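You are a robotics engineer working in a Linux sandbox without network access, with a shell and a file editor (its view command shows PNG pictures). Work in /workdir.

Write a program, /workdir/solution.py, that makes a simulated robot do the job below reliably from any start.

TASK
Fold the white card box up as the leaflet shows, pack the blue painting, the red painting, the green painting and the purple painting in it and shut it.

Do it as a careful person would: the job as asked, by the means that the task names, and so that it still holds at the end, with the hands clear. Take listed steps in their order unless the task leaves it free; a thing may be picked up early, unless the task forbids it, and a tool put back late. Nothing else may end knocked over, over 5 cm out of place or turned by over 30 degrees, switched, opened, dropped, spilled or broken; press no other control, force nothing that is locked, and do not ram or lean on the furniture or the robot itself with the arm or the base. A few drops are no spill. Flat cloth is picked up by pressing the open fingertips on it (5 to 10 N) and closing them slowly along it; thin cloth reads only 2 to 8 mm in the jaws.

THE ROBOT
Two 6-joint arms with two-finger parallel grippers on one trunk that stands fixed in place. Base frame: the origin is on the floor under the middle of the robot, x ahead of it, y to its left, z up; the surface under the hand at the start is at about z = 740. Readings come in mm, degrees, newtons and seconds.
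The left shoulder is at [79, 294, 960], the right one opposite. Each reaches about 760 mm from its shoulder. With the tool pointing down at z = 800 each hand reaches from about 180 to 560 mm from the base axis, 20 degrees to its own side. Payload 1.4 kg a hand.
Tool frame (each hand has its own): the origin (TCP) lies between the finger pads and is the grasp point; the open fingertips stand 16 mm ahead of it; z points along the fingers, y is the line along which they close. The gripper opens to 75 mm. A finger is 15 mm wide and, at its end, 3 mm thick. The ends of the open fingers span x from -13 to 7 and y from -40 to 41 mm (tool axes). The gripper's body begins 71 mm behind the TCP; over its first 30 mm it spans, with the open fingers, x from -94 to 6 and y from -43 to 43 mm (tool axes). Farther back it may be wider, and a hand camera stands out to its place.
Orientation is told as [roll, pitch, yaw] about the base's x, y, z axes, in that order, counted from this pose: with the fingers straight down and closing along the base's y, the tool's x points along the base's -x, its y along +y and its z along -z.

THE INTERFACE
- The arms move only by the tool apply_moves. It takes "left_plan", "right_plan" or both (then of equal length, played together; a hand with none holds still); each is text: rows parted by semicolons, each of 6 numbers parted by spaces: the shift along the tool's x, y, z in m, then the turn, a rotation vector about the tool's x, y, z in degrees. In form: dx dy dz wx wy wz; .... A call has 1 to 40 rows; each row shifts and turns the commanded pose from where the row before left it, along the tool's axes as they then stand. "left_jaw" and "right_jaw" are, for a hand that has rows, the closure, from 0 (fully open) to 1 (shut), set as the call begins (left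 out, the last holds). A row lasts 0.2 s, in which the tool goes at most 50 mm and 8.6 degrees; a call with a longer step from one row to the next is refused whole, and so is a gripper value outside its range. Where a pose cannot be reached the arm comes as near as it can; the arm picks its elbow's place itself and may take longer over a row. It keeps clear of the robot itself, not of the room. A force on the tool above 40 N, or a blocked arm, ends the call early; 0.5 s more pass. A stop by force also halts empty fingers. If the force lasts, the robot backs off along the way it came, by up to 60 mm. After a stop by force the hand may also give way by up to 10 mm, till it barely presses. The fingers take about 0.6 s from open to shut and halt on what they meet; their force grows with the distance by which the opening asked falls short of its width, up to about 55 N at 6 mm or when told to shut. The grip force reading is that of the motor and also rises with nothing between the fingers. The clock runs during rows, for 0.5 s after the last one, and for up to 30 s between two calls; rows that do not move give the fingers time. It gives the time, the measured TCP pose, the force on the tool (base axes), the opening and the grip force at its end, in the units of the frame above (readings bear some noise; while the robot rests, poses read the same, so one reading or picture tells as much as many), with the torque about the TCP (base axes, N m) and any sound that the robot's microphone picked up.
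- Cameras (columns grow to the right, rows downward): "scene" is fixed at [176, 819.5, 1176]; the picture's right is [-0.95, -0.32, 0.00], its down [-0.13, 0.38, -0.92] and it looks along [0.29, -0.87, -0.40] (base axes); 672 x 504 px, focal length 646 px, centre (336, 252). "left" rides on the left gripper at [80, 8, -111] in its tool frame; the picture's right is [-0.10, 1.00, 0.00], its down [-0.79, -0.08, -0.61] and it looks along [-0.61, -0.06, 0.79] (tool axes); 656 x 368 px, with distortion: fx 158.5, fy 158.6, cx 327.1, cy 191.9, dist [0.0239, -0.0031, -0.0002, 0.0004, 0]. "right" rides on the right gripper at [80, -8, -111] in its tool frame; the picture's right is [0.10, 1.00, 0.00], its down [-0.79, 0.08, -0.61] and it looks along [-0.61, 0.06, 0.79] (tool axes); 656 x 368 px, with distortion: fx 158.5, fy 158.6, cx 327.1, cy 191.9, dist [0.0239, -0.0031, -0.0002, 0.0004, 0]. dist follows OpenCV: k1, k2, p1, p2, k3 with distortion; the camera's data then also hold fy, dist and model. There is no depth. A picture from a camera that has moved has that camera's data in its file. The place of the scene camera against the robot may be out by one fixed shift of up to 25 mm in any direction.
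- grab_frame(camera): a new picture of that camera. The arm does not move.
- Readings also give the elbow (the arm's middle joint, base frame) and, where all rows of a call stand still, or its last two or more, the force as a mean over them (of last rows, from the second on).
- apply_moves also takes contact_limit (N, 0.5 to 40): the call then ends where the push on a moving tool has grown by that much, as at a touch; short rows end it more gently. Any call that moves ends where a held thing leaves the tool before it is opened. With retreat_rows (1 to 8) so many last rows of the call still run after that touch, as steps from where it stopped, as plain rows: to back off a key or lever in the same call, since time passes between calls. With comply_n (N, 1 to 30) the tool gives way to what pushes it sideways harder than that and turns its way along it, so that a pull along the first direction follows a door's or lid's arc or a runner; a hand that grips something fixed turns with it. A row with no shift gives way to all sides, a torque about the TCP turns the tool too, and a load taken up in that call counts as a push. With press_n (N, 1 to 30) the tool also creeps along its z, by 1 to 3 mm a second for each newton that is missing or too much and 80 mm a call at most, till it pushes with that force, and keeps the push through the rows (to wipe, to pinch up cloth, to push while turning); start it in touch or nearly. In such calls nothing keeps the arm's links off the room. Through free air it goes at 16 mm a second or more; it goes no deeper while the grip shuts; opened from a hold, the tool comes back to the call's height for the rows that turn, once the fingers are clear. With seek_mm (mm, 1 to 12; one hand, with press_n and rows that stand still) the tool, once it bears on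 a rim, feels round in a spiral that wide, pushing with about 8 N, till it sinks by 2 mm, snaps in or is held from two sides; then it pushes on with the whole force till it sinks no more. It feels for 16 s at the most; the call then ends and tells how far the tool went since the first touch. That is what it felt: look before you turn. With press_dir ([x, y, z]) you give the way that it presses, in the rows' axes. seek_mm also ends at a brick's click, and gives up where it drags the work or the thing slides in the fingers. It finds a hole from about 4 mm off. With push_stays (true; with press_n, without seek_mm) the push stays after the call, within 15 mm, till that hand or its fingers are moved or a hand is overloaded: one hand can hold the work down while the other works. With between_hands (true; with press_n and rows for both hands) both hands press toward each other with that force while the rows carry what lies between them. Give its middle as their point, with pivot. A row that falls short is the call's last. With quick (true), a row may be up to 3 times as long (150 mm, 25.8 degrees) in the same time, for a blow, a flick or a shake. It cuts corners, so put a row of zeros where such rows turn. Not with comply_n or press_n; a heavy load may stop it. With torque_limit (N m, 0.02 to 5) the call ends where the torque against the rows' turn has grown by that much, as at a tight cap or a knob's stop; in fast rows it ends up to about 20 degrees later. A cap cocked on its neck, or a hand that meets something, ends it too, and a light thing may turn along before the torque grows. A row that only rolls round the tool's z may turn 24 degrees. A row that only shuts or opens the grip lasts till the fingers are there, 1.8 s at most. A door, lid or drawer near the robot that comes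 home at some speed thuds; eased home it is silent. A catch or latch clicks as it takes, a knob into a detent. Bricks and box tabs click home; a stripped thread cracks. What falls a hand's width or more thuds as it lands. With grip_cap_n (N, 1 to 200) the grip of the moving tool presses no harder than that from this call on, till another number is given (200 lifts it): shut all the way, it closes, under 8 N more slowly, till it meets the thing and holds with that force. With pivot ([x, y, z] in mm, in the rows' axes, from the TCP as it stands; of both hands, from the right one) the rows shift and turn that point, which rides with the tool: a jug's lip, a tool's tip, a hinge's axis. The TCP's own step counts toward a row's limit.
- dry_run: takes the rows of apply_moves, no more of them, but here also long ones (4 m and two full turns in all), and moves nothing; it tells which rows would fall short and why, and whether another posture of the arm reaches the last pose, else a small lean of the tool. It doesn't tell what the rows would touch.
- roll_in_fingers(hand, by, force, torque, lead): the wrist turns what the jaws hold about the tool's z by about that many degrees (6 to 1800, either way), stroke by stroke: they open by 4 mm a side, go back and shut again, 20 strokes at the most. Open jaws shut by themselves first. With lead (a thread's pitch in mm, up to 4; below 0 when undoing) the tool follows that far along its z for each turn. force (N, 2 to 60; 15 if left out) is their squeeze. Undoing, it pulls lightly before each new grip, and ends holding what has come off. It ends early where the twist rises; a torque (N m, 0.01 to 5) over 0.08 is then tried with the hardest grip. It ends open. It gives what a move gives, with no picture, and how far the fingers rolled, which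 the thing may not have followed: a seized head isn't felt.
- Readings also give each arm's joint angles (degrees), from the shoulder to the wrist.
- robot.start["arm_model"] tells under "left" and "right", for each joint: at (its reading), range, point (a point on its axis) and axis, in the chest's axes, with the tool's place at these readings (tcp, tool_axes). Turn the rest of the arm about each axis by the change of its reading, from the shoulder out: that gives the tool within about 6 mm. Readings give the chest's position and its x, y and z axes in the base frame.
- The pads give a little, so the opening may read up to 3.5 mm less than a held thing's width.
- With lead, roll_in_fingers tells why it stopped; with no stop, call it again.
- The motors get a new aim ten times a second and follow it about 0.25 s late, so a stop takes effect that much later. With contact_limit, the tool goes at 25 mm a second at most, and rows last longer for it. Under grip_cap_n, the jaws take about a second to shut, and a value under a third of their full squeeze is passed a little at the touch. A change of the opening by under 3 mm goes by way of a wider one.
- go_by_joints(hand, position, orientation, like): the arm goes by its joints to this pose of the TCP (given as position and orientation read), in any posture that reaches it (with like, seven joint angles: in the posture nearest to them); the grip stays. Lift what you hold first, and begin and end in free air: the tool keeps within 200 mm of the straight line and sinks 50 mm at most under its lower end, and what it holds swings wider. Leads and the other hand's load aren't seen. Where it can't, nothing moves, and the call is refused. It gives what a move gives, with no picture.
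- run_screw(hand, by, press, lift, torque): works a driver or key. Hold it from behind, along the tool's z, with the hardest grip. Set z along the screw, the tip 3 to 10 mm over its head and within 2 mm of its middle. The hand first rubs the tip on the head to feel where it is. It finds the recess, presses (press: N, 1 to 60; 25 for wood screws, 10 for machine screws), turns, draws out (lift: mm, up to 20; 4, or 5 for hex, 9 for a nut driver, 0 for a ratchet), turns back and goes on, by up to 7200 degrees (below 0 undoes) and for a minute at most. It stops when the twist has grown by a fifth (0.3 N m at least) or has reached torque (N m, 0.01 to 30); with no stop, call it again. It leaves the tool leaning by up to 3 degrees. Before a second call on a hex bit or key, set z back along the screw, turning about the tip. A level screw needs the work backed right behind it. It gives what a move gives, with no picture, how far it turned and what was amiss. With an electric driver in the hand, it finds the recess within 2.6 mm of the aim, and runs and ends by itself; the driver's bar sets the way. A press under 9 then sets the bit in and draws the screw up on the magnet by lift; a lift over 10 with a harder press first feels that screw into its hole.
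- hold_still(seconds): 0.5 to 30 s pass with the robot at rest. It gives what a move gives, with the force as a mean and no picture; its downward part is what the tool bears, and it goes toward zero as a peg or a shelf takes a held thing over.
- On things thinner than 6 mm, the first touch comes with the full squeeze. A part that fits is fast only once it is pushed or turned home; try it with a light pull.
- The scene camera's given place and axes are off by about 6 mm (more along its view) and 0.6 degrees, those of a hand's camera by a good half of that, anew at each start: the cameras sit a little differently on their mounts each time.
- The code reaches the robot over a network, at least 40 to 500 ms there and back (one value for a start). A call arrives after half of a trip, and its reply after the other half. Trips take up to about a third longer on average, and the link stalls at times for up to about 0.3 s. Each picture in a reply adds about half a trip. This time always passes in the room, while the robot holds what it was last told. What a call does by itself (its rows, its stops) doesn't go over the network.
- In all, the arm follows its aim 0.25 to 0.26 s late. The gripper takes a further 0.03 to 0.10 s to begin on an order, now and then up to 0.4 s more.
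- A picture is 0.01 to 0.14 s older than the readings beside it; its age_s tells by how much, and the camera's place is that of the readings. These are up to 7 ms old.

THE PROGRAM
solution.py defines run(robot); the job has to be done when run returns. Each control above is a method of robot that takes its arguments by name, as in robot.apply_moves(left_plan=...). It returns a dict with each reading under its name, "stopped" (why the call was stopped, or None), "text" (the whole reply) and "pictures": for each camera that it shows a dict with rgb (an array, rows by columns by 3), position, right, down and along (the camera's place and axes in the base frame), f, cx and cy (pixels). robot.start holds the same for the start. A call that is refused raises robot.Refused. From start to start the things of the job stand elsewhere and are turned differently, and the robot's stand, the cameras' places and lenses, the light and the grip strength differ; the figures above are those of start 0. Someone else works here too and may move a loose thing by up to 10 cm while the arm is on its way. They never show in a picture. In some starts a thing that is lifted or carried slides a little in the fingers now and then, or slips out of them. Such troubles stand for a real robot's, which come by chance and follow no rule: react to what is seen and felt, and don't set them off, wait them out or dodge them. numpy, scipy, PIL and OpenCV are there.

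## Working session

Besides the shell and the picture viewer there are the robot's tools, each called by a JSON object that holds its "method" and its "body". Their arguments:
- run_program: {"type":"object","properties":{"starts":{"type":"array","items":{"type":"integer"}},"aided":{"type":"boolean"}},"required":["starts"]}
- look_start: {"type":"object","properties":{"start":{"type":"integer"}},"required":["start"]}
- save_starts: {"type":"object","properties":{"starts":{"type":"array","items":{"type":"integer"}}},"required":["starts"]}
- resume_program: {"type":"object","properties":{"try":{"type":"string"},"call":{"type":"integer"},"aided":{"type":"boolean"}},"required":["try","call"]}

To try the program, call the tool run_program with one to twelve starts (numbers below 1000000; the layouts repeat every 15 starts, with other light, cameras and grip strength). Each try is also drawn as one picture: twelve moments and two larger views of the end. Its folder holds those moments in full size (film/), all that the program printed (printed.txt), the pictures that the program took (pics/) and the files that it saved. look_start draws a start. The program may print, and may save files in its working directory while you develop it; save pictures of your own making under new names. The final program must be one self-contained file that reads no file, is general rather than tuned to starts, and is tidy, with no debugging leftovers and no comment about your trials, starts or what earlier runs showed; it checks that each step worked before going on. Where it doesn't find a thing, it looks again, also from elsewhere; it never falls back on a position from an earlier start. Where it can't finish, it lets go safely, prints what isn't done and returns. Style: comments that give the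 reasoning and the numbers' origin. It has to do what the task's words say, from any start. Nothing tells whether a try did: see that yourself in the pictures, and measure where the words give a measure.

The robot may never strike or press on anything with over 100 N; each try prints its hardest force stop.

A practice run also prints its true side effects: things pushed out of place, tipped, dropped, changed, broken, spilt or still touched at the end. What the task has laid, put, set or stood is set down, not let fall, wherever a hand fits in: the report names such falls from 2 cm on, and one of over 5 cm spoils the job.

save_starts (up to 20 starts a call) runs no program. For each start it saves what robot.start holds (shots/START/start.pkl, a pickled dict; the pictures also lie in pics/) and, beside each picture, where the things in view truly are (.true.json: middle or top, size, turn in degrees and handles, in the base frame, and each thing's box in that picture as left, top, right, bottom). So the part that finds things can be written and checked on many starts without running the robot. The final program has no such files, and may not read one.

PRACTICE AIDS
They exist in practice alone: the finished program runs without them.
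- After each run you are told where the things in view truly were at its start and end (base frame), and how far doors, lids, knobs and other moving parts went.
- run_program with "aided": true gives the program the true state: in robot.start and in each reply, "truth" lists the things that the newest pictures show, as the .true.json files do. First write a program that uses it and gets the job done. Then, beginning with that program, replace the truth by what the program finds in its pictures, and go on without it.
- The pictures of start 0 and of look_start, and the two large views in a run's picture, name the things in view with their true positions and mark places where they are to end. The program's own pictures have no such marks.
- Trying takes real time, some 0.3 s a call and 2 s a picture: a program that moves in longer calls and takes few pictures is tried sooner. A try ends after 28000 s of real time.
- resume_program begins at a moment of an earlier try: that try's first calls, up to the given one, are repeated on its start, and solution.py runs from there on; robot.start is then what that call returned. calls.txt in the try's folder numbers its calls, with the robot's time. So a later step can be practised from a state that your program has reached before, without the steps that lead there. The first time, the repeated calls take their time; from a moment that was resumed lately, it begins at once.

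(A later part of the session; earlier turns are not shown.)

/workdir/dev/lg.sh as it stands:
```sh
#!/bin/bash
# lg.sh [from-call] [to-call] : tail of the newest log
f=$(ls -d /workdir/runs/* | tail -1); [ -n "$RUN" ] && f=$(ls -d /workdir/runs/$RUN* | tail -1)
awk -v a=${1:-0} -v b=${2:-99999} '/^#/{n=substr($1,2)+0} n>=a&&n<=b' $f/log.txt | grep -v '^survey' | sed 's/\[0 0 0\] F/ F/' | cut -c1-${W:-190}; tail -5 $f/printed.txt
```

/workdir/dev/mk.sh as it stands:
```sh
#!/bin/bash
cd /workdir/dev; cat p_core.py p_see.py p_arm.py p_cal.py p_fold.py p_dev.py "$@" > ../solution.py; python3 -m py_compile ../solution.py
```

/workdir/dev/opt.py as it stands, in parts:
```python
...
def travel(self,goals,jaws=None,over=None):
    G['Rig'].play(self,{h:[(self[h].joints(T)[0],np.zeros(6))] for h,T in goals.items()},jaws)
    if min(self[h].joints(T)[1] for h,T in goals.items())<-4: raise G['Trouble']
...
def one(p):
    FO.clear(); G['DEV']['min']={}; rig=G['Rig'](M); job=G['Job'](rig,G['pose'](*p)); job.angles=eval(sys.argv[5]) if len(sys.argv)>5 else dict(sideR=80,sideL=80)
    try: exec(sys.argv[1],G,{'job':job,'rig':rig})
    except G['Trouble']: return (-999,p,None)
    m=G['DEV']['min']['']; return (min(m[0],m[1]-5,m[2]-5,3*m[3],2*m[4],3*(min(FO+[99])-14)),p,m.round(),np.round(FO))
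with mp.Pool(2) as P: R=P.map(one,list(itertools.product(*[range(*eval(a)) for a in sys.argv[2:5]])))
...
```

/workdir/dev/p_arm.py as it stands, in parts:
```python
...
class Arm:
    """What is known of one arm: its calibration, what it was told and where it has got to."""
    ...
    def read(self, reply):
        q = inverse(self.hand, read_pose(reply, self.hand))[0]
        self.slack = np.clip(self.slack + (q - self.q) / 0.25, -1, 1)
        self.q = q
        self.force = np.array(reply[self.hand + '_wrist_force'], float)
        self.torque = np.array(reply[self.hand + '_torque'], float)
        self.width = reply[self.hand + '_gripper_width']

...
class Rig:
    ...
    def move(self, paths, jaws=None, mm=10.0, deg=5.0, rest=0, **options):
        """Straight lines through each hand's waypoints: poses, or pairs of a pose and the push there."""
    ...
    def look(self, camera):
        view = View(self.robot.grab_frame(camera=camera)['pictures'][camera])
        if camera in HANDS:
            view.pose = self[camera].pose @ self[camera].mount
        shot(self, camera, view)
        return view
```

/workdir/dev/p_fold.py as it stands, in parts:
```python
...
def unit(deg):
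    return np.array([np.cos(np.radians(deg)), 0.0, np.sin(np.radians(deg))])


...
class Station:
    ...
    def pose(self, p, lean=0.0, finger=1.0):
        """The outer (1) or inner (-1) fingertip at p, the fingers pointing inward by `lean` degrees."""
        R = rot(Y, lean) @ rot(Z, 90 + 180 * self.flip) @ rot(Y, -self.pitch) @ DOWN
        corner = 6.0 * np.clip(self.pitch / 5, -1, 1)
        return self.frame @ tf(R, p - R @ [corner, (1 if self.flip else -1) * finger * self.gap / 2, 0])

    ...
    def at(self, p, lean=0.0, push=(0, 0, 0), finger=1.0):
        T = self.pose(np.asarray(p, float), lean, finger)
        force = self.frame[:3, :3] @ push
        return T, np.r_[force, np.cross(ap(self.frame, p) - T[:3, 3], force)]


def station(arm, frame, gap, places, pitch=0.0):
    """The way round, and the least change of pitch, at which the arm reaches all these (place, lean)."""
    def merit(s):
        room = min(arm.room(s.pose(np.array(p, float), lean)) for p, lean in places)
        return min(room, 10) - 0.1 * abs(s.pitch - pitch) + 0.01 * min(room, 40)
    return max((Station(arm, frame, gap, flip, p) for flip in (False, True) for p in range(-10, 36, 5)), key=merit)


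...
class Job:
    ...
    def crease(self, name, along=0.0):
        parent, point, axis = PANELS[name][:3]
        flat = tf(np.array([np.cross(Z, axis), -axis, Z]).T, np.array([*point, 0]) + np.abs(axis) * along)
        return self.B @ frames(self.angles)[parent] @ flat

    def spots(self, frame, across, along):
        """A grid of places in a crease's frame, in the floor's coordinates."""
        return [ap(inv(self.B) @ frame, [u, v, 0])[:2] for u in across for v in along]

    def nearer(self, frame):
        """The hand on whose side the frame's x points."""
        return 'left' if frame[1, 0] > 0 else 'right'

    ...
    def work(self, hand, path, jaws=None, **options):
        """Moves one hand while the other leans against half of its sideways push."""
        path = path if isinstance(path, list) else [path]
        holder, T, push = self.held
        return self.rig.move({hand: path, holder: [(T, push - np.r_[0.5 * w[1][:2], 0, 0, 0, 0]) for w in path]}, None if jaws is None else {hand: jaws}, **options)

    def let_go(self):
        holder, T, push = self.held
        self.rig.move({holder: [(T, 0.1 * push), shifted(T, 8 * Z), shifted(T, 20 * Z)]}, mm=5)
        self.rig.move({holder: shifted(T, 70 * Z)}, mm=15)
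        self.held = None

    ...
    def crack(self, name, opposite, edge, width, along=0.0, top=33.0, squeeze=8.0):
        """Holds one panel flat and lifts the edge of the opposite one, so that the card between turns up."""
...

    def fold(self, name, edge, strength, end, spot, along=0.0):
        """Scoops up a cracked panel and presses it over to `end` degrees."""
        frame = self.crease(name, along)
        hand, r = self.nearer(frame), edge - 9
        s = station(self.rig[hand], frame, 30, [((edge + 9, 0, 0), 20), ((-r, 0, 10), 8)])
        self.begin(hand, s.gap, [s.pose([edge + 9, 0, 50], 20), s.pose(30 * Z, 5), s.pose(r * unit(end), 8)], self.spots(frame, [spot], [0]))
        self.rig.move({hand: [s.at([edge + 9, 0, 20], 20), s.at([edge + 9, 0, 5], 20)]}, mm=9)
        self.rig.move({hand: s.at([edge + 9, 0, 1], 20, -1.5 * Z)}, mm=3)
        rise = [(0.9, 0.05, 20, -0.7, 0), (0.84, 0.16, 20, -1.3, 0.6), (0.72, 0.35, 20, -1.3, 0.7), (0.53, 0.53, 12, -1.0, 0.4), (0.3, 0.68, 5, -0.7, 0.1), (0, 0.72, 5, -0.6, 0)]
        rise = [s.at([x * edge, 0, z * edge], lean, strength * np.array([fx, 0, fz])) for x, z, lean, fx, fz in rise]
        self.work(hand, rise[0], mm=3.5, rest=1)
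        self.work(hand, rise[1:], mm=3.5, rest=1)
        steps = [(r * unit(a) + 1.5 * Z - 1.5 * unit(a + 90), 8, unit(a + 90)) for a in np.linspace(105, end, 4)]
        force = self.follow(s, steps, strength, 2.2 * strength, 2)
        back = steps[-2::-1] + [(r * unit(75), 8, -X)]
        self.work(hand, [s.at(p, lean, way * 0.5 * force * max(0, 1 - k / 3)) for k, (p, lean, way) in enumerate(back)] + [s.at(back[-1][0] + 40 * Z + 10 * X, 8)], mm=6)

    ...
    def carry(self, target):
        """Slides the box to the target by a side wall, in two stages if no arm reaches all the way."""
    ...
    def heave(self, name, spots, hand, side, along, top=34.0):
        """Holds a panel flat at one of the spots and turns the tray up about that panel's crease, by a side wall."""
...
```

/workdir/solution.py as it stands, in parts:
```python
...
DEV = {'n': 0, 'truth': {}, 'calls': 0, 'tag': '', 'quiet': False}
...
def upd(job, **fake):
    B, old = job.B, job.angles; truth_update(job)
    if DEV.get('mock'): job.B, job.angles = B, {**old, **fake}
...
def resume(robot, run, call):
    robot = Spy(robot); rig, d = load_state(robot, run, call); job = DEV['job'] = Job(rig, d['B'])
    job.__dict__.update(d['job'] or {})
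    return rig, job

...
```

```bash
cd /workdir/dev; A="dict(sideR=89,sideL=89,front=89,top=89,inner=90,earR=90,earL=90,heelR=85,heelL=85)"
python3 opt.py "job.crack('wingR','wingL',35.2,174,189); job.fold('wingR',35.2,5.5,155,-135,189)" 280,341,15 "(-30,31,30)" "(-90,-89,20)" "$A"
cat > e26.py <<'E'

def run(robot):
    rig,job=resume(robot,42,321); DEV['brief']=True
    DEV['tag']='carry'; job.carry(pose(310,0,-90)); upd(job)
    DEV['tag']='crackL'; job.crack('wingL','wingR',35.2,174,189); upd(job,wingL=7)
    DEV['brief']=False
    DEV['tag']='foldR'; job.fold('wingR',35.2,5.5,155,-135,189); job.let_go(); upd(job,wingR=88)
    DEV['tag']='foldL'; job.fold('wingL',35.2,5.5,155,-135,189); job.let_go(); upd(job,wingL=88)
E
./mk.sh e26.py; python3 mock.py; grep -E "CLOSE|REACH|hold|force" /tmp/mock/log.txt | head -20
```

```text
23 (280, -30, -90) [ 28.  28. 142.  19.  16.] [24. 23.]
22 (295, -30, -90) [ 29.  27. 136.  24.  21.] [24. 22.]
22 (340, 30, -90) [ 26.  49. 117.  20.  11.] [24. 24.]
22 (280, 0, -90) [ 30.  27. 142.  14.  15.] [24. 24.]
21 (295, 0, -90) [ 31.  26. 131.  18.  15.] [24. 23.]
90 lines
carry          hands  91 table  83 trunk  48 joints  29 reach  31
crackL         hands  67 table  71 trunk  78 joints  20 reach  16
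foldR          hands  21 table  46 trunk 126 joints  21 reach  12
foldL          hands  17 table  67 trunk 136 joints  21 reach  16
hold [-111.6 189. 3. ] 55.0
force 24.0
hold [-48. 189. 3.] 26.18
force 24.0
hold [48. 189. 3.] 18.96
force 20.47
```

{"method": "resume_program", "body": {"try": "042_start13", "call": 321, "aided": true}}

```text
start 13: the program ran to its end; ended at 766 s after 56 calls; force stops 0; side effects: none; picture: runs/043_start13/film.png
truly, at the start (base frame, mm): white card box middle [405.0, -11.0, 741.0], turned -105.0 degrees; blue painting middle [413.0, 195.0, 748.0], turned -118.0 degrees; white card box inside top [407.0, -11.0, 743.0], turned -105.0 degrees; red painting middle [397.0, -276.0, 748.0], turned 41.0 degrees; green painting middle [638.0, 208.0, 748.0], turned 61.0 degrees; purple painting middle [588.0, -276.0, 748.0], turned 140.0 degrees; white card box left front ear middle [345.0, 122.0, 741.0], turned to -0.0 degrees (shut 90.0, open 0.0); white card box wall top middle [294.0, 19.0, 741.0], turned to -0.0 degrees (shut 90.0, open 0.0); white card box inner wall middle [270.0, 25.0, 741.0], turned to 0.0 degrees (shut 90.0, open 0.0); white card box front wall middle [318.0, 12.0, 741.0], turned to -0.0 degrees (shut 90.0, open 0.0); white card box left side middle [435.0, 98.0, 741.0], turned to 0.0 degrees (shut 90.0, open 0.0); white card box right front ear middle [287.0, -96.0, 741.0], turned to -0.0 degrees (shut 90.0, open 0.0); white card box right side middle [376.0, -120.0, 741.0], turned to 0.0 degrees (shut 90.0, open 0.0); white card box left back ear middle [522.0, 75.0, 741.0], turned to 0.0 degrees (shut 90.0, open 0.0); white card box right back ear middle [463.0, -143.0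, 741.0], turned to 0.0 degrees (shut 90.0, open 0.0); white card box back wall middle [493.0, -34.0, 741.0], turned to -0.0 degrees (shut 90.0, open 0.0)
truly, at the end (base frame, mm): white card box middle [314.0, -5.0, 742.0], turned -91.0 degrees; blue painting middle [332.0, 406.0, 748.0], turned 179.0 degrees; white card box inside top [316.0, -5.0, 743.0], turned -91.0 degrees; red painting middle [327.0, -411.0, 748.0], turned -1.0 degrees; green painting middle [444.0, 405.0, 748.0], turned 179.0 degrees; purple painting middle [434.0, -412.0, 748.0], turned 179.0 degrees; white card box left lid wing middle [494.0, 83.0, 757.0], turned to 77.6 degrees (shut 90.0, open 0.0); white card box right lid wing middle [492.0, -97.0, 757.0], turned to 81.0 degrees (shut 90.0, open 0.0); white card box lid middle [490.0, -8.0, 741.0], turned to 0.1 degrees (shut 90.0, open 0.0); white card box lid flap middle [572.0, -9.0, 742.0], turned to 0.3 degrees (shut 90.0, open 0.0); white card box left back ear middle [390.0, 63.0, 763.0], turned to 68.7 degrees (shut 90.0, open 0.0); white card box right back ear middle [381.0, -74.0, 763.0], turned to 84.9 degrees (shut 90.0, open 0.0); white card box back wall middle [405.0, -7.0, 742.0], turned to -0.1 degrees (shut 90.0, open 0.0); white card box right side middle [313.0, -97.0, 763.0], turned to 89.0 degrees (shut 90.0, open 0.0); white card box left side middle [315.0, 87.0, 763.0], turned to 89.0 degrees (shut 90.0, open 0.0); white card box wall top middle [248.0, -4.0, 785.0], turned to 89.1 degrees (shut 90.0, open 0.0)
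truly, parts that move: white card box left front ear turns from 90 (shut) to 0 (open) degrees: -0 at the start, -0 to 89.5 on the way, 89.5 at the end; white card box wall top turns from 90 (shut) to 0 (open) degrees: -0 at the start, -0 to 89.2 on the way, 89.1 at the end; white card box inner wall turns from 90 (shut) to 0 (open) degrees: 0 at the start, 0 to 90 on the way, 90 at the end; white card box front wall turns from 90 (shut) to 0 (open) degrees: -0 at the start, -0 to 89.3 on the way, 89.3 at the end; white card box left side turns from 90 (shut) to 0 (open) degrees: 0 at the start, 0 to 89.1 on the way, 89 at the end; white card box right front ear turns from 90 (shut) to 0 (open) degrees: -0 at the start, -0 to 89.5 on the way, 89.5 at the end; white card box right side turns from 90 (shut) to 0 (open) degrees: 0 at the start, 0 to 89.1 on the way, 89 at the end; white card box left back ear turns from 90 (shut) to 0 (open) degrees: 0 at the start, 0 to 68.7 on the way, 68.7 at the end
```

```bash
cd /workdir; dev/lg.sh | cut -c1-150
```

```text
#322 carry r[96 -1 69] e[1 -2 -1] F[0 0 0] w36 l[-396 -85 159] e[-2 -1 -1] F[0 0 0] w45 earL=89.5 top=89.1 inner=89.9 front=89.3 sideL?=89.0 earR=89.5
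#324 carry r[95 -6 16] e[1 -6 -3] F[0 1 2] w2 box(382 -70 746 y-91 t3)
#325 carry r[31 -75 20] e[1 -4 1] F[0 1 -1] w2 box(314 -5 748 y-91 t2)
#326 carry r[31 -75 20] e[1 -4 0] F[-2 0 -1] w30 box(314 -5 742 y-91 t0)
hold [-111.6 189. 3. ] 55.0
force 24.0
#331 crackL l[-111 189 1] e[1 0 -2] F[0 0 26] w0 wingL=-0.2
#337 crackL r[97 190 7] e[-3 -5 -4] F[7 0 -1] w46 wingR=12.0
#338 crackL r[93 190 37] e[-3 -5 -2] F[7 0 0] w46 wingL=6.8 wingR=18.2 box(314 -4 753 y-91 t7)
#339 crackL r[87 190 62] e[-4 -5 -3] F[7 -3 0] w46 wingL=12.4 wingR=22.2 box(314 -2 763 y-91 t14)
#340 crackL r[78 189 84] e[-3 -6 -8] F[8 -1 2] w46 wingL=18.0 wingR=24.0 box(314 1 773 y-91 t20)
#341 crackL r[53 189 114] e[-14 -6 -4] F[5 0 0] w46 wingL=30.7 wingR=19.2 box(313 11 792 y-91 t34)
#342 crackL r[108 192 52] e[-2 -2 3] F[-2 4 0] w45 wingL=1.0 wingR=10.5 box(314 -6 743 y-91 t1)
#343 crackL l[-113 187 19] e[-1 -2 -4] F[-1 -2 0] w0 wingL=8.1
crack wingL 34.08
hold [-48. 189. 3.] 26.19
#346 foldR r[120 190 52] e[3 -5 -4] F[0 -2 0] w30 l[-50 190 64] e[0 0 -1] F[-1 1 1] w0 
force 23.85
#347 foldR l[-49 188 7] e[-1 -1 0] F[-1 -3 1] w0 
#348 foldR l[-48 187 1] e[0 -2 -3] F[0 2 25] w0 
#349 look scene 
#350 foldR r[121 191 8] e[3 -4 -3] F[0 0 1] w30 
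#351 foldR r[121 190 6] e[3 -5 -1] F[1 2 4] w30 
#352 foldR r[105 188 10] e[-2 -7 3] F[4 1 0] w30 wingR=12.2
#353 foldR r[78 189 29] e[6 -6 1] F[5 -2 2] w30 wingR=78.4
#354 foldR r[65 189 29] e[-2 -6 0] F[4 2 0] w30 wingR=103.0
#355 foldR r[58 189 27] e[-2 -6 -1] F[4 -2 2] w30 wingR=120.3
#356 foldR r[51 189 22] e[-2 -6 -1] F[3 -1 4] w30 wingR=137.4
#357 foldR r[46 190 14] e[-3 -5 -3] F[1 -3 4] w30 wingR=158.7
#358 foldR r[89 190 64] e[2 -4 -3] F[-1 1 0] w30 wingR=81.0
#359 foldR l[-50 187 19] e[-1 -2 -4] F[1 0 0] w0 
#360 foldR l[-50 187 70] e[-2 -2 -4] F[0 -1 0] w0 
#361 look scene 
hold [48. 189. 3.] 19.07
#362 foldL l[-117 196 58] e[0 1 2] F[1 1 0] w30 r[51 188 67] e[1 -2 0] F[0 -1 1] w0 
force 20.49
#363 foldL r[50 183 5] e[2 -6 -4] F[0 1 1] w0 
#364 foldL r[50 184 5] e[3 -5 -1] F[1 -1 24] w0 
#365 look scene 
#366 foldL l[-118 193 10] e[0 -2 -1] F[0 -2 1] w30 
#367 foldL l[-119 193 5] e[-1 -2 -1] F[1 2 5] w30 
#368 foldL l[-106 193 9] e[0 -2 3] F[-5 -1 0] w30 wingL=12.9
#369 foldL l[-76 193 32] e[-4 -2 4] F[-5 -3 2] w30 wingL=84.1
#370 foldL l[-59 194 31] e[8 -1 2] F[-4 2 0] w30 wingL=117.5
#371 foldL l[-57 194 29] e[3 -1 1] F[-5 -3 2] w30 wingL=122.9
#372 foldL l[-52 194 24] e[1 -1 2] F[-4 -3 3] w30 wingL=134.0
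#373 foldL l[-48 195 19] e[1 0 3] F[-1 0 4] w30 wingL=148.6
#374 foldL l[-89 191 62] e[-2 -3 -5] F[-1 -3 -1] w30 wingL=77.6
#375 foldL r[48 188 27] e[0 -1 2] F[-1 1 -1] w0 
#376 foldL r[48 187 76] e[0 -2 1] F[0 1 -1] w0 
#377 look scene 
```

```bash
cd /workdir/dev
python3 - <<'E'
s=open('p_fold.py').read()
s=s.replace("def fold(self, name, edge, strength, end, spot, along=0.0):","def fold(self, name, edge, strength, end, spots, along=0.0):")
s=s.replace("s.pose(r * unit(end), 8)], self.spots(frame, [spot], [0]))","s.pose(r * unit(end), 8)], spots)")
s=s.replace("for a in np.linspace(105, end, 4)]","for a in np.linspace(end, 100, 1 + int(end - 90) // 20)[::-1]]")
s=s.replace("""        back = steps[-2::-1] + [(r * unit(75), 8, -X)]
""","""        if end > 165:
            self.work(hand, s.at(steps[-1][0], 8, 2.5 * strength * steps[-1][2]), rest=1)
        back = steps[-2::-1] + [(r * unit(0.45 * end), 8, -X)]
""")
open('p_fold.py','w').write(s)
E
./mk.sh e26.py
A="dict(sideR=89,sideL=89,front=89,top=89,inner=90,earR=90,earL=90,heelR=85,heelL=85,wingR=88,wingL=88)"
for al in 45 -45; do echo along $al; python3 opt.py "job.fold('flap',35.7,7,102,[(x,185) for x in (-55,-30,30,55)],$al)" 320,441,60 "(-250,-49,100)" "(-60,21,20)" "$A"; done
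for sd in sideR sideL; do echo $sd; python3 opt.py "job.heave('flap',[(x,263) for x in (-30,0,30)],'right','$sd',20,45)" 320,441,60 "(-250,-49,100)" "(-60,21,20)" "$A"; done
```

```text
along 45
20 (440, -250, 20) [24. 25. 71. 36. 38.] [24.]
19 (440, -150, 20) [23. 56. 24. 39. 59.] [24.]
18 (440, -50, 20) [31. 23. 60. 46. 54.] [22.]
17 (380, -250, 0) [20. 22. 58. 26. 19.] [24.]
17 (320, -50, -20) [18. 57. 37. 26. 41.] [20.]
along -45
15 (380, -250, -40) [ 15.  63. 135.  42.  18.] [21.]
7 (440, -250, 0) [  7.  22. 128.  33.  33.] [24.]
7 (320, -150, -60) [ 27.  53. 124.  28.   4.] [24.]
5 (320, -50, -60) [  5.  64. 128.  18.   7.] [21.]
5 (440, -250, -40) [  5.  42. 124.  37.  10.] [19.]
sideR
9 (380, -250, 20) [36. 48. 43.  3. 30.] [24.]
3 (320, -250, 20) [11. 48.  8.  9. 49.] [24.]
-9 (320, -250, 0) [47. 53. 64. -3. 27.] [24.]
-999 (320, -250, -60) None
-999 (320, -250, -40) None
sideL
30 (380, -250, 0) [48. 47. 53. 15. 71.] [24.]
30 (380, -150, 20) [53. 48. 39. 16. 69.] [24.]
30 (440, -150, 20) [50. 54. 58. 16. 61.] [24.]
25 (440, -250, 20) [49. 30. 65. 14. 65.] [24.]
18 (440, -250, 0) [ 43.  23. 117.  13.  24.] [24.]
```

```bash
cd /workdir/dev; cat > e26.py <<'E'

def run(robot):
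    rig,job=resume(robot,43,345); DEV['brief']=True
    DEV['tag']='foldR'; job.fold('wingR',35.2,5.5,174,[(-48,189)],189); job.let_go(); upd(job,wingR=88)
    DEV['tag']='foldL'; job.fold('wingL',35.2,5.5,174,[(48,189)],189); job.let_go(); upd(job,wingL=88)
    DEV['tag']='carry'; job.carry(pose(430,-180,18)); upd(job)
    DEV['brief']=False
    DEV['tag']='heave'; job.heave('flap',[(x,263) for x in (-30,0,30)],'right','sideL',20,45); upd(job,flap=18)
    DEV['tag']='flap'; job.fold('flap',35.7,7,102,[(x,185) for x in (-55,-30,30,55)],45); job.let_go(); upd(job,flap=52)
E
./mk.sh e26.py; python3 mock.py; grep -E "CLOSE|REACH|hold|force" /tmp/mock/log.txt | head -20
```

```text
98 lines
foldR          hands  33 table  22 trunk 117 joints  19 reach  11
foldL          hands  13 table  67 trunk 121 joints  21 reach  16
carry          hands  49 table  86 trunk  47 joints   9 reach  14
heave          hands  50 table  53 trunk  52 joints  16 reach  67
flap           hands  26 table  51 trunk  28 joints  20 reach  57
hold [-48. 189. 3.] 24.23
force 21.72
hold [48. 189. 3.] 16.38
force 20.47
hold [0. 263. 3.] 54.66
force 24.0
hold [-55. 185. 3.] 34.85
force 24.0
```

{"method": "resume_program", "body": {"try": "043_start13", "call": 345, "aided": true}}

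```text
start 13: the program ran to its end; ended at 861 s after 70 calls; force stops 0; side effects: none; picture: runs/044_start13/film.png
truly, at the start (base frame, mm): white card box middle [405.0, -11.0, 741.0], turned -105.0 degrees; blue painting middle [413.0, 195.0, 748.0], turned -118.0 degrees; white card box inside top [407.0, -11.0, 743.0], turned -105.0 degrees; red painting middle [397.0, -276.0, 748.0], turned 41.0 degrees; green painting middle [638.0, 208.0, 748.0], turned 61.0 degrees; purple painting middle [588.0, -276.0, 748.0], turned 140.0 degrees; white card box left front ear middle [345.0, 122.0, 741.0], turned to -0.0 degrees (shut 90.0, open 0.0); white card box wall top middle [294.0, 19.0, 741.0], turned to -0.0 degrees (shut 90.0, open 0.0); white card box inner wall middle [270.0, 25.0, 741.0], turned to 0.0 degrees (shut 90.0, open 0.0); white card box front wall middle [318.0, 12.0, 741.0], turned to -0.0 degrees (shut 90.0, open 0.0); white card box left side middle [435.0, 98.0, 741.0], turned to 0.0 degrees (shut 90.0, open 0.0); white card box right front ear middle [287.0, -96.0, 741.0], turned to -0.0 degrees (shut 90.0, open 0.0); white card box right side middle [376.0, -120.0, 741.0], turned to 0.0 degrees (shut 90.0, open 0.0); white card box left back ear middle [522.0, 75.0, 741.0], turned to 0.0 degrees (shut 90.0, open 0.0); white card box right back ear middle [463.0, -143.0, 741.0], turned to 0.0 degrees (shut 90.0, open 0.0); white card box back wall middle [493.0, -34.0, 741.0], turned to -0.0 degrees (shut 90.0, open 0.0)
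truly, at the end (base frame, mm): white card box middle [413.0, -191.0, 742.0], turned 14.0 degrees; blue painting middle [332.0, 406.0, 748.0], turned 179.0 degrees; red painting middle [327.0, -411.0, 748.0], turned -1.0 degrees; green painting middle [444.0, 405.0, 748.0], turned 179.0 degrees; purple painting middle [434.0, -412.0, 748.0], turned 179.0 degrees; white card box lid flap middle [353.0, 56.0, 752.0], turned to 36.8 degrees (shut 90.0, open 0.0); white card box left lid wing middle [288.0, -37.0, 757.0], turned to 96.4 degrees (shut 90.0, open 0.0); white card box lid middle [371.0, -20.0, 741.0], turned to 0.1 degrees (shut 90.0, open 0.0); white card box right lid wing middle [454.0, 3.0, 757.0], turned to 96.1 degrees (shut 90.0, open 0.0); white card box left back ear middle [328.0, -135.0, 763.0], turned to 68.7 degrees (shut 90.0, open 0.0); white card box back wall middle [391.0, -103.0, 742.0], turned to -0.2 degrees (shut 90.0, open 0.0); white card box right back ear middle [462.0, -109.0, 763.0], turned to 84.7 degrees (shut 90.0, open 0.0); white card box left side middle [323.0, -212.0, 763.0], turned to 89.0 degrees (shut 90.0, open 0.0); white card box right side middle [502.0, -169.0, 763.0], turned to 89.0 degrees (shut 90.0, open 0.0); white card box left front ear middle [365.0, -270.0, 763.0], turned to 89.5 degrees (shut 90.0, open 0.0); white card box wall top middle [428.0, -255.0, 785.0], turned to 89.0 degrees (shut 90.0, open 0.0)
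truly, parts that move: white card box left front ear turns from 90 (shut) to 0 (open) degrees: -0 at the start, -0 to 89.5 on the way, 89.5 at the end; white card box wall top turns from 90 (shut) to 0 (open) degrees: -0 at the start, -0 to 89.1 on the way, 89 at the end; white card box inner wall turns from 90 (shut) to 0 (open) degrees: 0 at the start, 0 to 90 on the way, 90 at the end; white card box front wall turns from 90 (shut) to 0 (open) degrees: -0 at the start, -0 to 89.3 on the way, 89.3 at the end; white card box left side turns from 90 (shut) to 0 (open) degrees: 0 at the start, 0 to 89 on the way, 89 at the end; white card box right front ear turns from 90 (shut) to 0 (open) degrees: -0 at the start, -0 to 89.5 on the way, 89.5 at the end; white card box right side turns from 90 (shut) to 0 (open) degrees: 0 at the start, 0 to 89 on the way, 89 at the end; white card box left back ear turns from 90 (shut) to 0 (open) degrees: 0 at the start, 0 to 68.7 on the way, 68.7 at the end
```

```bash
cd /workdir; dev/lg.sh | cut -c1-150
```

```text
hold [-48. 189. 3.] 24.23
#346 foldR r[120 192 55] e[3 -3 -1] F[0 -2 0] w30 l[-49 188 64] e[-1 -1 -3] F[0 -1 0] w0 earL?=89.5 top=89.1 inner=89.9 front?=89.3 sideL=89.0 earR?=8
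force 21.72
#352 foldR r[105 189 10] e[-2 -6 3] F[5 -1 0] w30 wingR=14.8
#353 foldR r[76 189 28] e[4 -6 1] F[5 -2 1] w30 wingR=82.5
#354 foldR r[65 189 29] e[-5 -6 0] F[3 3 -1] w30 wingR=106.9
#355 foldR r[58 189 26] e[-3 -6 -2] F[4 0 2] w30 wingR=123.0
#356 foldR r[55 190 23] e[0 -5 0] F[4 -3 3] w30 wingR=132.6
#357 foldR r[49 190 16] e[0 -5 0] F[1 -1 4] w30 wingR=151.5
#358 foldR r[47 190 8] e[2 -4 0] F[0 -1 4] w30 wingR=171.0
#359 foldR r[46 190 8] e[-1 -5 0] F[1 -3 16] w30 wingR=172.0
#360 foldR r[87 190 66] e[1 -4 -1] F[0 0 0] w30 wingR=96.2
hold [48. 189. 3.] 15.58
force 24.0
#370 foldL l[-106 195 11] e[0 0 4] F[-4 0 2] w30 wingL=13.3
#371 foldL l[-75 196 31] e[-4 1 3] F[-5 -3 2] w30 wingL=85.3
#372 foldL l[-64 197 31] e[6 2 2] F[-3 1 -2] w30 wingL=108.6
#373 foldL l[-60 196 28] e[1 1 0] F[-5 -4 2] w30 wingL=118.5
#374 foldL l[-53 197 24] e[1 2 1] F[-4 -1 3] w30 wingL=133.1
#375 foldL l[-47 197 16] e[2 2 0] F[-2 -2 4] w30 wingL=154.3
 CLOSE hands 9 body-table 48 trunk 129 foldL
#376 foldL l[-46 197 9] e[-1 3 1] F[1 2 5] w30 wingL=170.1
 CLOSE hands 10 body-table 48 trunk 120 foldL
#377 foldL l[-44 198 8] e[3 3 -1] F[-1 2 16] w30 wingL=172.0
 CLOSE hands 11 body-table 48 trunk 123 foldL
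#378 foldL l[-86 193 64] e[0 -1 -3] F[1 2 -1] w30 wingL=96.5
#384 carry r[-90 -4 11] e[4 -4 -8] F[0 1 1] w2 box(313 -8 747 y-92 t3)
#385 carry r[205 27 20] e[2 -2 1] F[-1 0 -1] w2 box(424 -182 753 y17 t2)
#386 carry r[206 28 21] e[2 -1 2] F[0 -1 0] w30 box(424 -183 742 y17 t0)
hold [0. 263. 3.] 54.66
#389 heave r[-96 24 69] e[-2 -2 -3] F[-1 0 0] w36 l[1 265 65] e[-1 1 0] F[0 1 1] w0 
force 24.0
#390 heave l[-2 264 6] e[-2 1 -1] F[0 0 0] w0 
#391 heave l[-5 264 2] e[-5 2 -2] F[0 -1 25] w0 
#392 look scene 
#393 heave r[-96 24 20] e[-3 -1 -1] F[-1 0 1] w36 
#394 heave r[-92 25 21] e[1 -1 -1] F[1 0 1] w3 
#395 heave r[-94 98 168] e[-1 -4 1] F[-1 -3 -2] w3 lid=4.9 flap=30.6 box(403 -120 913 y17 t46)
#396 heave r[-94 36 70] e[0 -1 -1] F[1 1 0] w3 lid=0.7 flap=12.7 box(419 -178 798 y17 t14)
#397 heave l[-1 263 23] e[-1 0 0] F[0 0 -1] w0 
#398 heave l[1 262 74] e[1 -1 -1] F[1 0 -1] w0 
#399 heave r[-98 25 21] e[-4 -1 -1] F[-1 1 1] w3 box(418 -184 743 y17 t1)
#400 heave r[-97 25 20] e[-4 0 -2] F[0 0 0] w30 
#401 heave r[-96 5 70] e[1 0 4] F[0 0 0] w30 
#402 look scene 
hold [-55. 185. 3.] 29.88
#403 flap l[45 269 55] e[0 -2 -1] F[-1 1 1] w30 r[-55 182 65] e[-1 -2 -1] F[-1 0 1] w0 
force 24.0
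#404 flap r[-57 185 8] e[-2 0 -1] F[-1 0 1] w0 
#405 flap r[-57 186 7] e[-2 1 1] F[-2 1 28] w0 
#406 look scene 
#407 flap l[44 270 8] e[-1 -1 -2] F[0 0 1] w30 
#408 flap l[43 272 5] e[-3 1 0] F[0 0 5] w30 
#409 flap l[46 258 6] e[1 -1 -1] F[0 7 0] w30 
#410 flap l[53 193 35] e[8 -32 8] F[-1 1 0] w30 flap=46.6 box(413 -191 742 y14 t0)
#411 flap l[55 176 39] e[10 -45 9] F[1 -1 0] w30 
#412 flap l[42 252 60] e[-1 -1 -1] F[0 -1 -1] w30 flap=36.8
#413 flap r[-53 184 28] e[3 0 3] F[1 0 -1] w0 
#414 flap r[-53 185 79] e[3 0 3] F[-1 0 0] w0 
#415 look scene 
```

```bash
cd /workdir/dev
cat > p_lid.py <<'E'

    def shut_lid(self):
        back, front = self.crease('back'), self.crease('front')
        sweeper, keeper = self.nearer(back), self.nearer(front)

        def on_lid(wall, lid, r):
            return 1.5 * Z + 43.3 * unit(wall) + r * unit(wall + lid) + 1.5 * unit(wall + lid - 90)
        w = station(self.rig[sweeper], back, 0, [((215, 0, 6), 50), (on_lid(55, 8, 100), 45), (on_lid(90, 65, 50), 27)])
        k = station(self.rig[keeper], front, 22, [((2, 0, 18), 0), ((2, 0, 30), 45), ((40, 0, 80), 50)])

        def sweep(wall, lid, r, lean, force):
            return w.at(on_lid(wall, lid, r), lean, force * unit(wall + lid + 90), -1)
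        self.rig.travel({sweeper: w.pose([215, 0, 56], 50), keeper: k.pose([8, 0, 70])}, {sweeper: 0, keeper: k.gap})
        self.rig.move({sweeper: w.pose([215, 0, 8], 50), keeper: k.pose([8, 0, 18])}, mm=8)
        self.rig.move({keeper: k.pose([8, 0, 18])}, {keeper: 0}, rest=4, grip_cap_n=30)
        self.held = (keeper, k.pose([8, 0, 18]), np.r_[-4 * Z, 0, 0, 0])
        self.work(sweeper, w.at([180, 0, 7], 50, -1.5 * X), mm=5)
        for part in (((10, 3, 128, 50, 1.2), (25, 6, 120, 50, 1.8)), ((45, 8, 110, 48, 2), (65, 9, 95, 45, 2.4)), ((80, 10, 80, 42, 3.2), (90, 12, 65, 38, 4)), ((90, 20, 58, 35, 4.5),)):
            self.work(sweeper, [sweep(*p) for p in part], mm=7, rest=1)
        look(self)
        DEV['tag'] = 'lean'
        self.rig.move({keeper: [k.at([1.5, 0, z], lean, -3 * X - Z) for z, lean in ((20, 0), (26, 20), (34, 45))]}, {keeper: k.gap}, mm=5, grip_cap_n=200)
        self.held = None
        for p in ((90, 35, 54, 32, 5), (90, 50, 52, 29, 5)):
            self.rig.move({sweeper: sweep(*p)}, mm=5, rest=1)
        DEV['tag'] = 'down'
        w.gap = 56
        self.rig.move({sweeper: sweep(90, 56, 52, 27, 5), keeper: [k.at([6, 0, 44], 45), k.at([45, 0, 75], 50)]}, {sweeper: w.gap}, mm=6, rest=1)
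        k.gap = 0
        self.rig.move({sweeper: sweep(90, 67, 52, 27, 5), keeper: k.at([35, 0, 85], 50)}, {keeper: 0}, mm=5, rest=1)
        look(self)
        return w, k
E
sed -i 's/p_fold.py p_dev.py/p_fold.py p_lid.py p_dev.py/' mk.sh
cat > e27.py <<'E'

def run(robot):
    rig,job=resume(robot,44,415); DEV['brief']=True
    DEV['tag']='carry'; job.carry(pose(400,-70,0)); upd(job)
    DEV['brief']=False
    DEV['tag']='sweep'; w,k=job.shut_lid()
E
./mk.sh e27.py; python3 mock.py; grep -E "CLOSE|REACH|hold|force" /tmp/mock/log.txt | head -20
A="dict(sideR=89,sideL=89,front=89,top=89,inner=90,earR=90,earL=90,heelR=85,heelL=85,wingR=88,wingL=88)"
sed -i "s/m=G\['DEV'\]\['min'\]\[''\]/m=np.min(list(G['DEV']['min'].values()),0)/" opt.py
python3 opt.py "job.shut_lid()" 340,461,40 "(-200,1,50)" "(-40,41,20)" "$A"
```

```text
36 lines
carry          hands  40 table  87 trunk  60 joints  29 reach  68
sweep          hands  34 table  20 trunk  76 joints  29 reach  57
lean           hands  19 table  60 trunk 134 joints  40 reach  55
down           hands  23 table  62 trunk 128 joints  37 reach  56
23 (460, -200, 0) [ 23.  45. 139.  18.  24.] []
22 (460, -200, 20) [22. 35. 59. 20. 25.] []
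22 (380, -200, -20) [22. 42. 87. 37. 25.] []
21 (420, -200, -20) [ 21.  47. 122.  38.  19.] []
20 (420, -200, 0) [ 20.  36. 131.  15.  22.] []
```

{"method": "resume_program", "body": {"try": "044_start13", "call": 415, "aided": true}}

```text
start 13: the program crashed; ended at 856 s after 1 calls; force stops 1, the hardest at 44 N; side effects: none; picture: runs/045_start13/film.png
truly, at the start (base frame, mm): white card box middle [405.0, -11.0, 741.0], turned -105.0 degrees; blue painting middle [413.0, 195.0, 748.0], turned -118.0 degrees; white card box inside top [407.0, -11.0, 743.0], turned -105.0 degrees; red painting middle [397.0, -276.0, 748.0], turned 41.0 degrees; green painting middle [638.0, 208.0, 748.0], turned 61.0 degrees; purple painting middle [588.0, -276.0, 748.0], turned 140.0 degrees; white card box left front ear middle [345.0, 122.0, 741.0], turned to -0.0 degrees (shut 90.0, open 0.0); white card box wall top middle [294.0, 19.0, 741.0], turned to -0.0 degrees (shut 90.0, open 0.0); white card box inner wall middle [270.0, 25.0, 741.0], turned to 0.0 degrees (shut 90.0, open 0.0); white card box front wall middle [318.0, 12.0, 741.0], turned to -0.0 degrees (shut 90.0, open 0.0); white card box left side middle [435.0, 98.0, 741.0], turned to 0.0 degrees (shut 90.0, open 0.0); white card box right front ear middle [287.0, -96.0, 741.0], turned to -0.0 degrees (shut 90.0, open 0.0); white card box right side middle [376.0, -120.0, 741.0], turned to 0.0 degrees (shut 90.0, open 0.0); white card box left back ear middle [522.0, 75.0, 741.0], turned to 0.0 degrees (shut 90.0, open 0.0); white card box right back ear middle [463.0, -143.0, 741.0], turned to 0.0 degrees (shut 90.0, open 0.0); white card box back wall middle [493.0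, -34.0, 741.0], turned to -0.0 degrees (shut 90.0, open 0.0)
truly, at the end (base frame, mm): white card box middle [412.0, -132.0, 741.0], turned 18.0 degrees; blue painting middle [332.0, 406.0, 748.0], turned 179.0 degrees; red painting middle [327.0, -411.0, 748.0], turned -1.0 degrees; green painting middle [444.0, 405.0, 748.0], turned 179.0 degrees; purple painting middle [434.0, -412.0, 748.0], turned 179.0 degrees; white card box left side middle [325.0, -161.0, 763.0], turned to 89.0 degrees (shut 90.0, open 0.0); white card box wall top middle [433.0, -195.0, 785.0], turned to 89.0 degrees (shut 90.0, open 0.0); white card box front wall middle [434.0, -198.0, 763.0], turned to 89.3 degrees (shut 90.0, open 0.0); white card box left back ear middle [324.0, -83.0, 763.0], turned to 68.8 degrees (shut 90.0, open 0.0); white card box back wall middle [384.0, -46.0, 741.0], turned to 0.0 degrees (shut 90.0, open 0.0); white card box right side middle [500.0, -104.0, 763.0], turned to 89.0 degrees (shut 90.0, open 0.0); white card box right lid wing middle [438.0, 64.0, 758.0], turned to 96.1 degrees (shut 90.0, open 0.0); white card box right back ear middle [456.0, -47.0, 763.0], turned to 84.7 degrees (shut 90.0, open 0.0); white card box lid middle [358.0, 35.0, 742.0], turned to 0.0 degrees (shut 90.0, open 0.0); white card box lid flap middle [333.0, 113.0, 742.0], turned to -0.1 degrees (shut 90.0, open 0.0); white card box left lid wing middle [276.0, 12.0, 757.0], turned to 96.4 degrees (shut 90.0, open 0.0)
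truly, parts that move: white card box left front ear turns from 90 (shut) to 0 (open) degrees: -0 at the start, -0 to -0 on the way, -0 at the end; white card box wall top turns from 90 (shut) to 0 (open) degrees: -0 at the start, -0 to 89.1 on the way, 89 at the end; white card box inner wall turns from 90 (shut) to 0 (open) degrees: 0 at the start, 0 to 90 on the way, 90 at the end; white card box front wall turns from 90 (shut) to 0 (open) degrees: -0 at the start, -0 to 89.3 on the way, 89.3 at the end; white card box left side turns from 90 (shut) to 0 (open) degrees: 0 at the start, 0 to 89.1 on the way, 89 at the end; white card box right front ear turns from 90 (shut) to 0 (open) degrees: -0 at the start, -0 to -0 on the way, -0 at the end; white card box right side turns from 90 (shut) to 0 (open) degrees: 0 at the start, 0 to 89 on the way, 89 at the end; white card box left back ear turns from 90 (shut) to 0 (open) degrees: 0 at the start, 0 to 68.8 on the way, 68.8 at the end
Traceback (most recent call last):
  File "solution.py", line 1250, in run
    DEV['tag']='carry'; job.carry(pose(400,-70,0)); upd(job)
                        ~~~~~~~~~^^^^^^^^^^^^^^^^^
  File "solution.py", line 999, in carry
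    G, hand = self.take_wall(s), s.arm.hand
              ~~~~~~~~~~~~~~^^^
  File "solution.py", line 974, in take_wall
    self.rig.travel({hand: shifted(G, 50 * Z), other(hand): PARK[other(hand)]}, {hand: s.gap})
    ~~~~~~~~~~~~~~~^^^^^^^^^^^^^^^^^^^^^^^^^^^^^^^^^^^^^^^^^^^^^^^^^^^^^^^^^^^^^^^^^^^^^^^^^^^
  File "solution.py", line 621, in travel
    self.fly(stage, {h: w for h, w in (jaws or {}).items() if h in stage}, over)
    ~~~~~~~~^^^^^^^^^^^^^^^^^^^^^^^^^^^^^^^^^^^^^^^^^^^^^^^^^^^^^^^^^^^^^^^^^^^^
  File "solution.py", line 642, in fly
    self.play(plans, jaws)
    ~~~~~~~~~^^^^^^^^^^^^^
  File "solution.py", line 1227, in play
    return _play(self, plans, jaws, **o)
  File "solution.py", line 585, in play
    raise Stopped(reply['stopped'] or 'a place is out of reach')
<run_path>.Stopped: a place is out of reach
```

```bash
cd /workdir; dev/lg.sh 417 | cut -c1-170
```

```text
  File "solution.py", line 1227, in play
    return _play(self, plans, jaws, **o)
  File "solution.py", line 585, in play
    raise Stopped(reply['stopped'] or 'a place is out of reach')
<run_path>.Stopped: a place is out of reach
```

```bash
cd /workdir; ls runs/045_start13 runs/045_start13/film; cat runs/045_start13/log.txt | cut -c1-250; tail -42 runs/045_start13/calls.txt | cut -c1-120 | head -60; echo; tail -42 runs/044_start13/calls.txt | head -8
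```

```text
runs/045_start13:
calls.txt
film
film.png
log.txt
pics
printed.txt
solution.py
st

runs/045_start13/film:
00_707s.png
01_707s.png
02_744s.png
03_744s.png
04_786s.png
05_786s.png
06_829s.png
07_829s.png
08_855s.png
09_855s.png
10_856s.png
11_856s.png
#416 carry r[-41 32 59] e[53 32 -10] F[0 0 -1] w36 l[49 214 179] e[7 -309 19] F[2 -2 0] w30 earL?=89.5 top=89.0 inner?=90.0 front=89.3 sideL=89.0 earR?=89.5 sideR=89.0 heelL=68.8 heelR=84.7 wingL?=96.4 wingR=96.1 box(412 -132 741 y18 t0)
 TEXT #416 ['right hand out of reach, approached as far as the arm can: row 3 (row 3: joint 6 at its end (1 is at the shoulder); short by 14.0 mm and 7.0 degrees)']
375 762.9 s apply_moves
376 764.3 s apply_moves
377 766.0 s apply_moves
378 770.7 s apply_moves
379 774.1 s apply_moves
380 775.6 s apply_moves
381 775.7 s grab_frame
382 780.5 s apply_moves
383 782.6 s apply_moves
384 786.0 s apply_moves
385 794.2 s apply_moves
386 795.2 s apply_moves
387 796.9 s apply_moves
388 797.0 s grab_frame
389 802.0 s apply_moves
390 804.0 s apply_moves
391 806.6 s apply_moves
392 806.7 s grab_frame
393 808.8 s apply_moves
394 812.4 s apply_moves
395 815.6 s apply_moves
396 819.5 s apply_moves
397 822.9 s apply_moves
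398 824.3 s apply_moves
399 827.0 s apply_moves
400 828.6 s apply_moves
401 830.2 s apply_moves
402 830.4 s grab_frame
403 832.4 s apply_moves
404 834.4 s apply_moves
405 837.0 s apply_moves
406 837.1 s grab_frame
407 839.1 s apply_moves
408 840.1 s apply_moves
409 841.8 s apply_moves
410 845.8 s apply_moves
411 847.0 s apply_moves
412 849.9 s apply_moves
413 853.3 s apply_moves
414 854.3 s apply_moves
415 854.6 s grab_frame
416 856.0 s apply_moves

374 761.5 s apply_moves
375 762.9 s apply_moves
376 764.3 s apply_moves
377 766.0 s apply_moves
378 770.7 s apply_moves
379 774.1 s apply_moves
380 775.6 s apply_moves
381 775.7 s grab_frame
```

View /workdir/runs/045_start13/film.png

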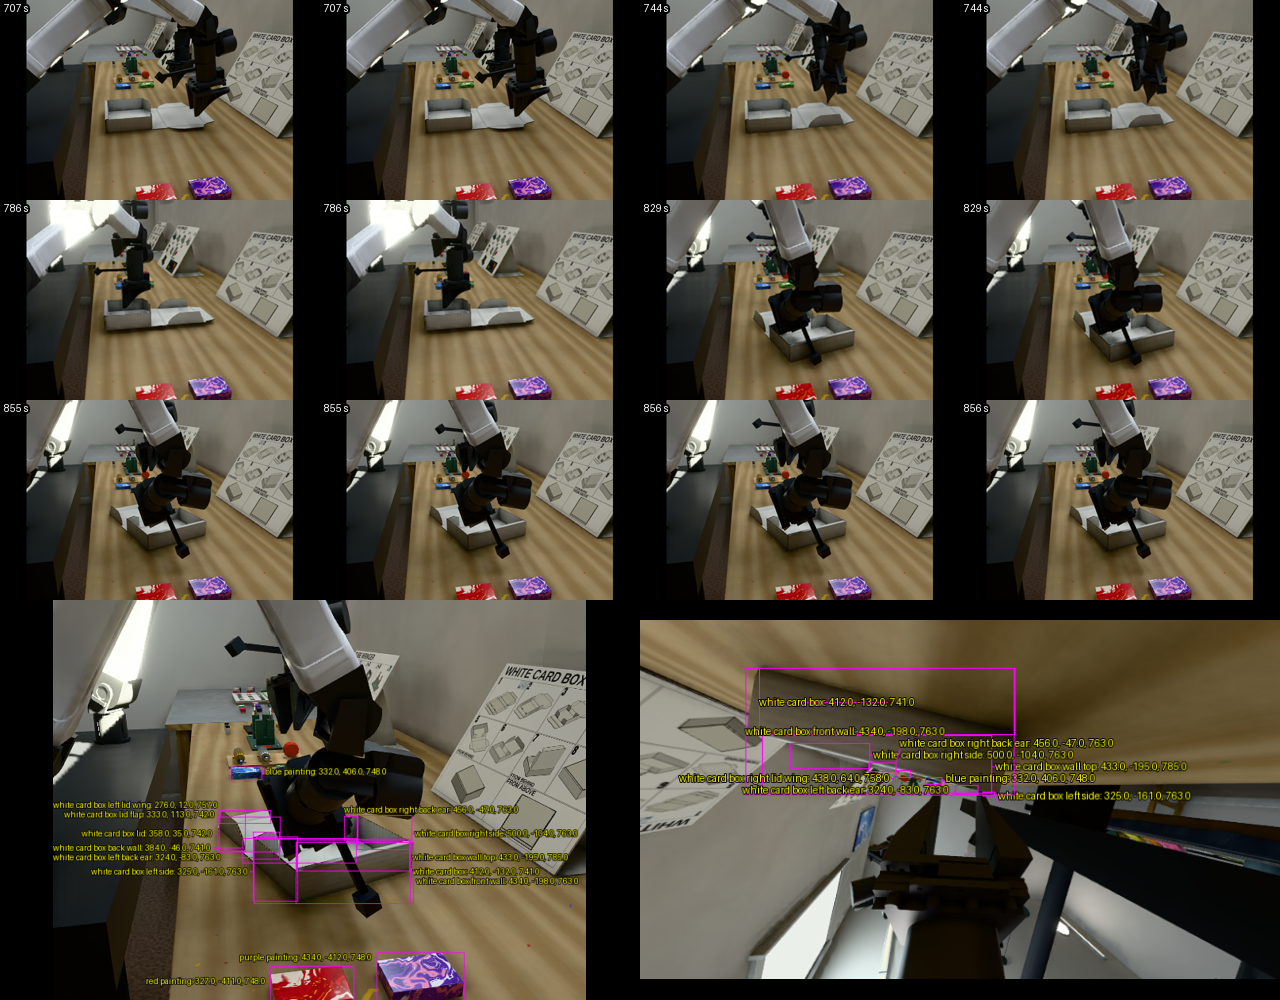

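```bash
cd /workdir; paste <(awk '$1>=346{printf "%s %.1f\n",$1,$2-p} {p=$2}' runs/044_start13/calls.txt) <(awk '$1>=346{printf "%.1f\n",$2-p} {p=$2}' runs/045_start13/calls.txt) | awk '{d=$2-$3; if (d>0.35||d<-0.35) print}'; cat runs/045_start13/printed.txt | head -5
```

```text
395 5.3	3.2
400 1.2	1.6
403 6.9	2.0
414 1.4	1.0
Traceback (most recent call last):
```

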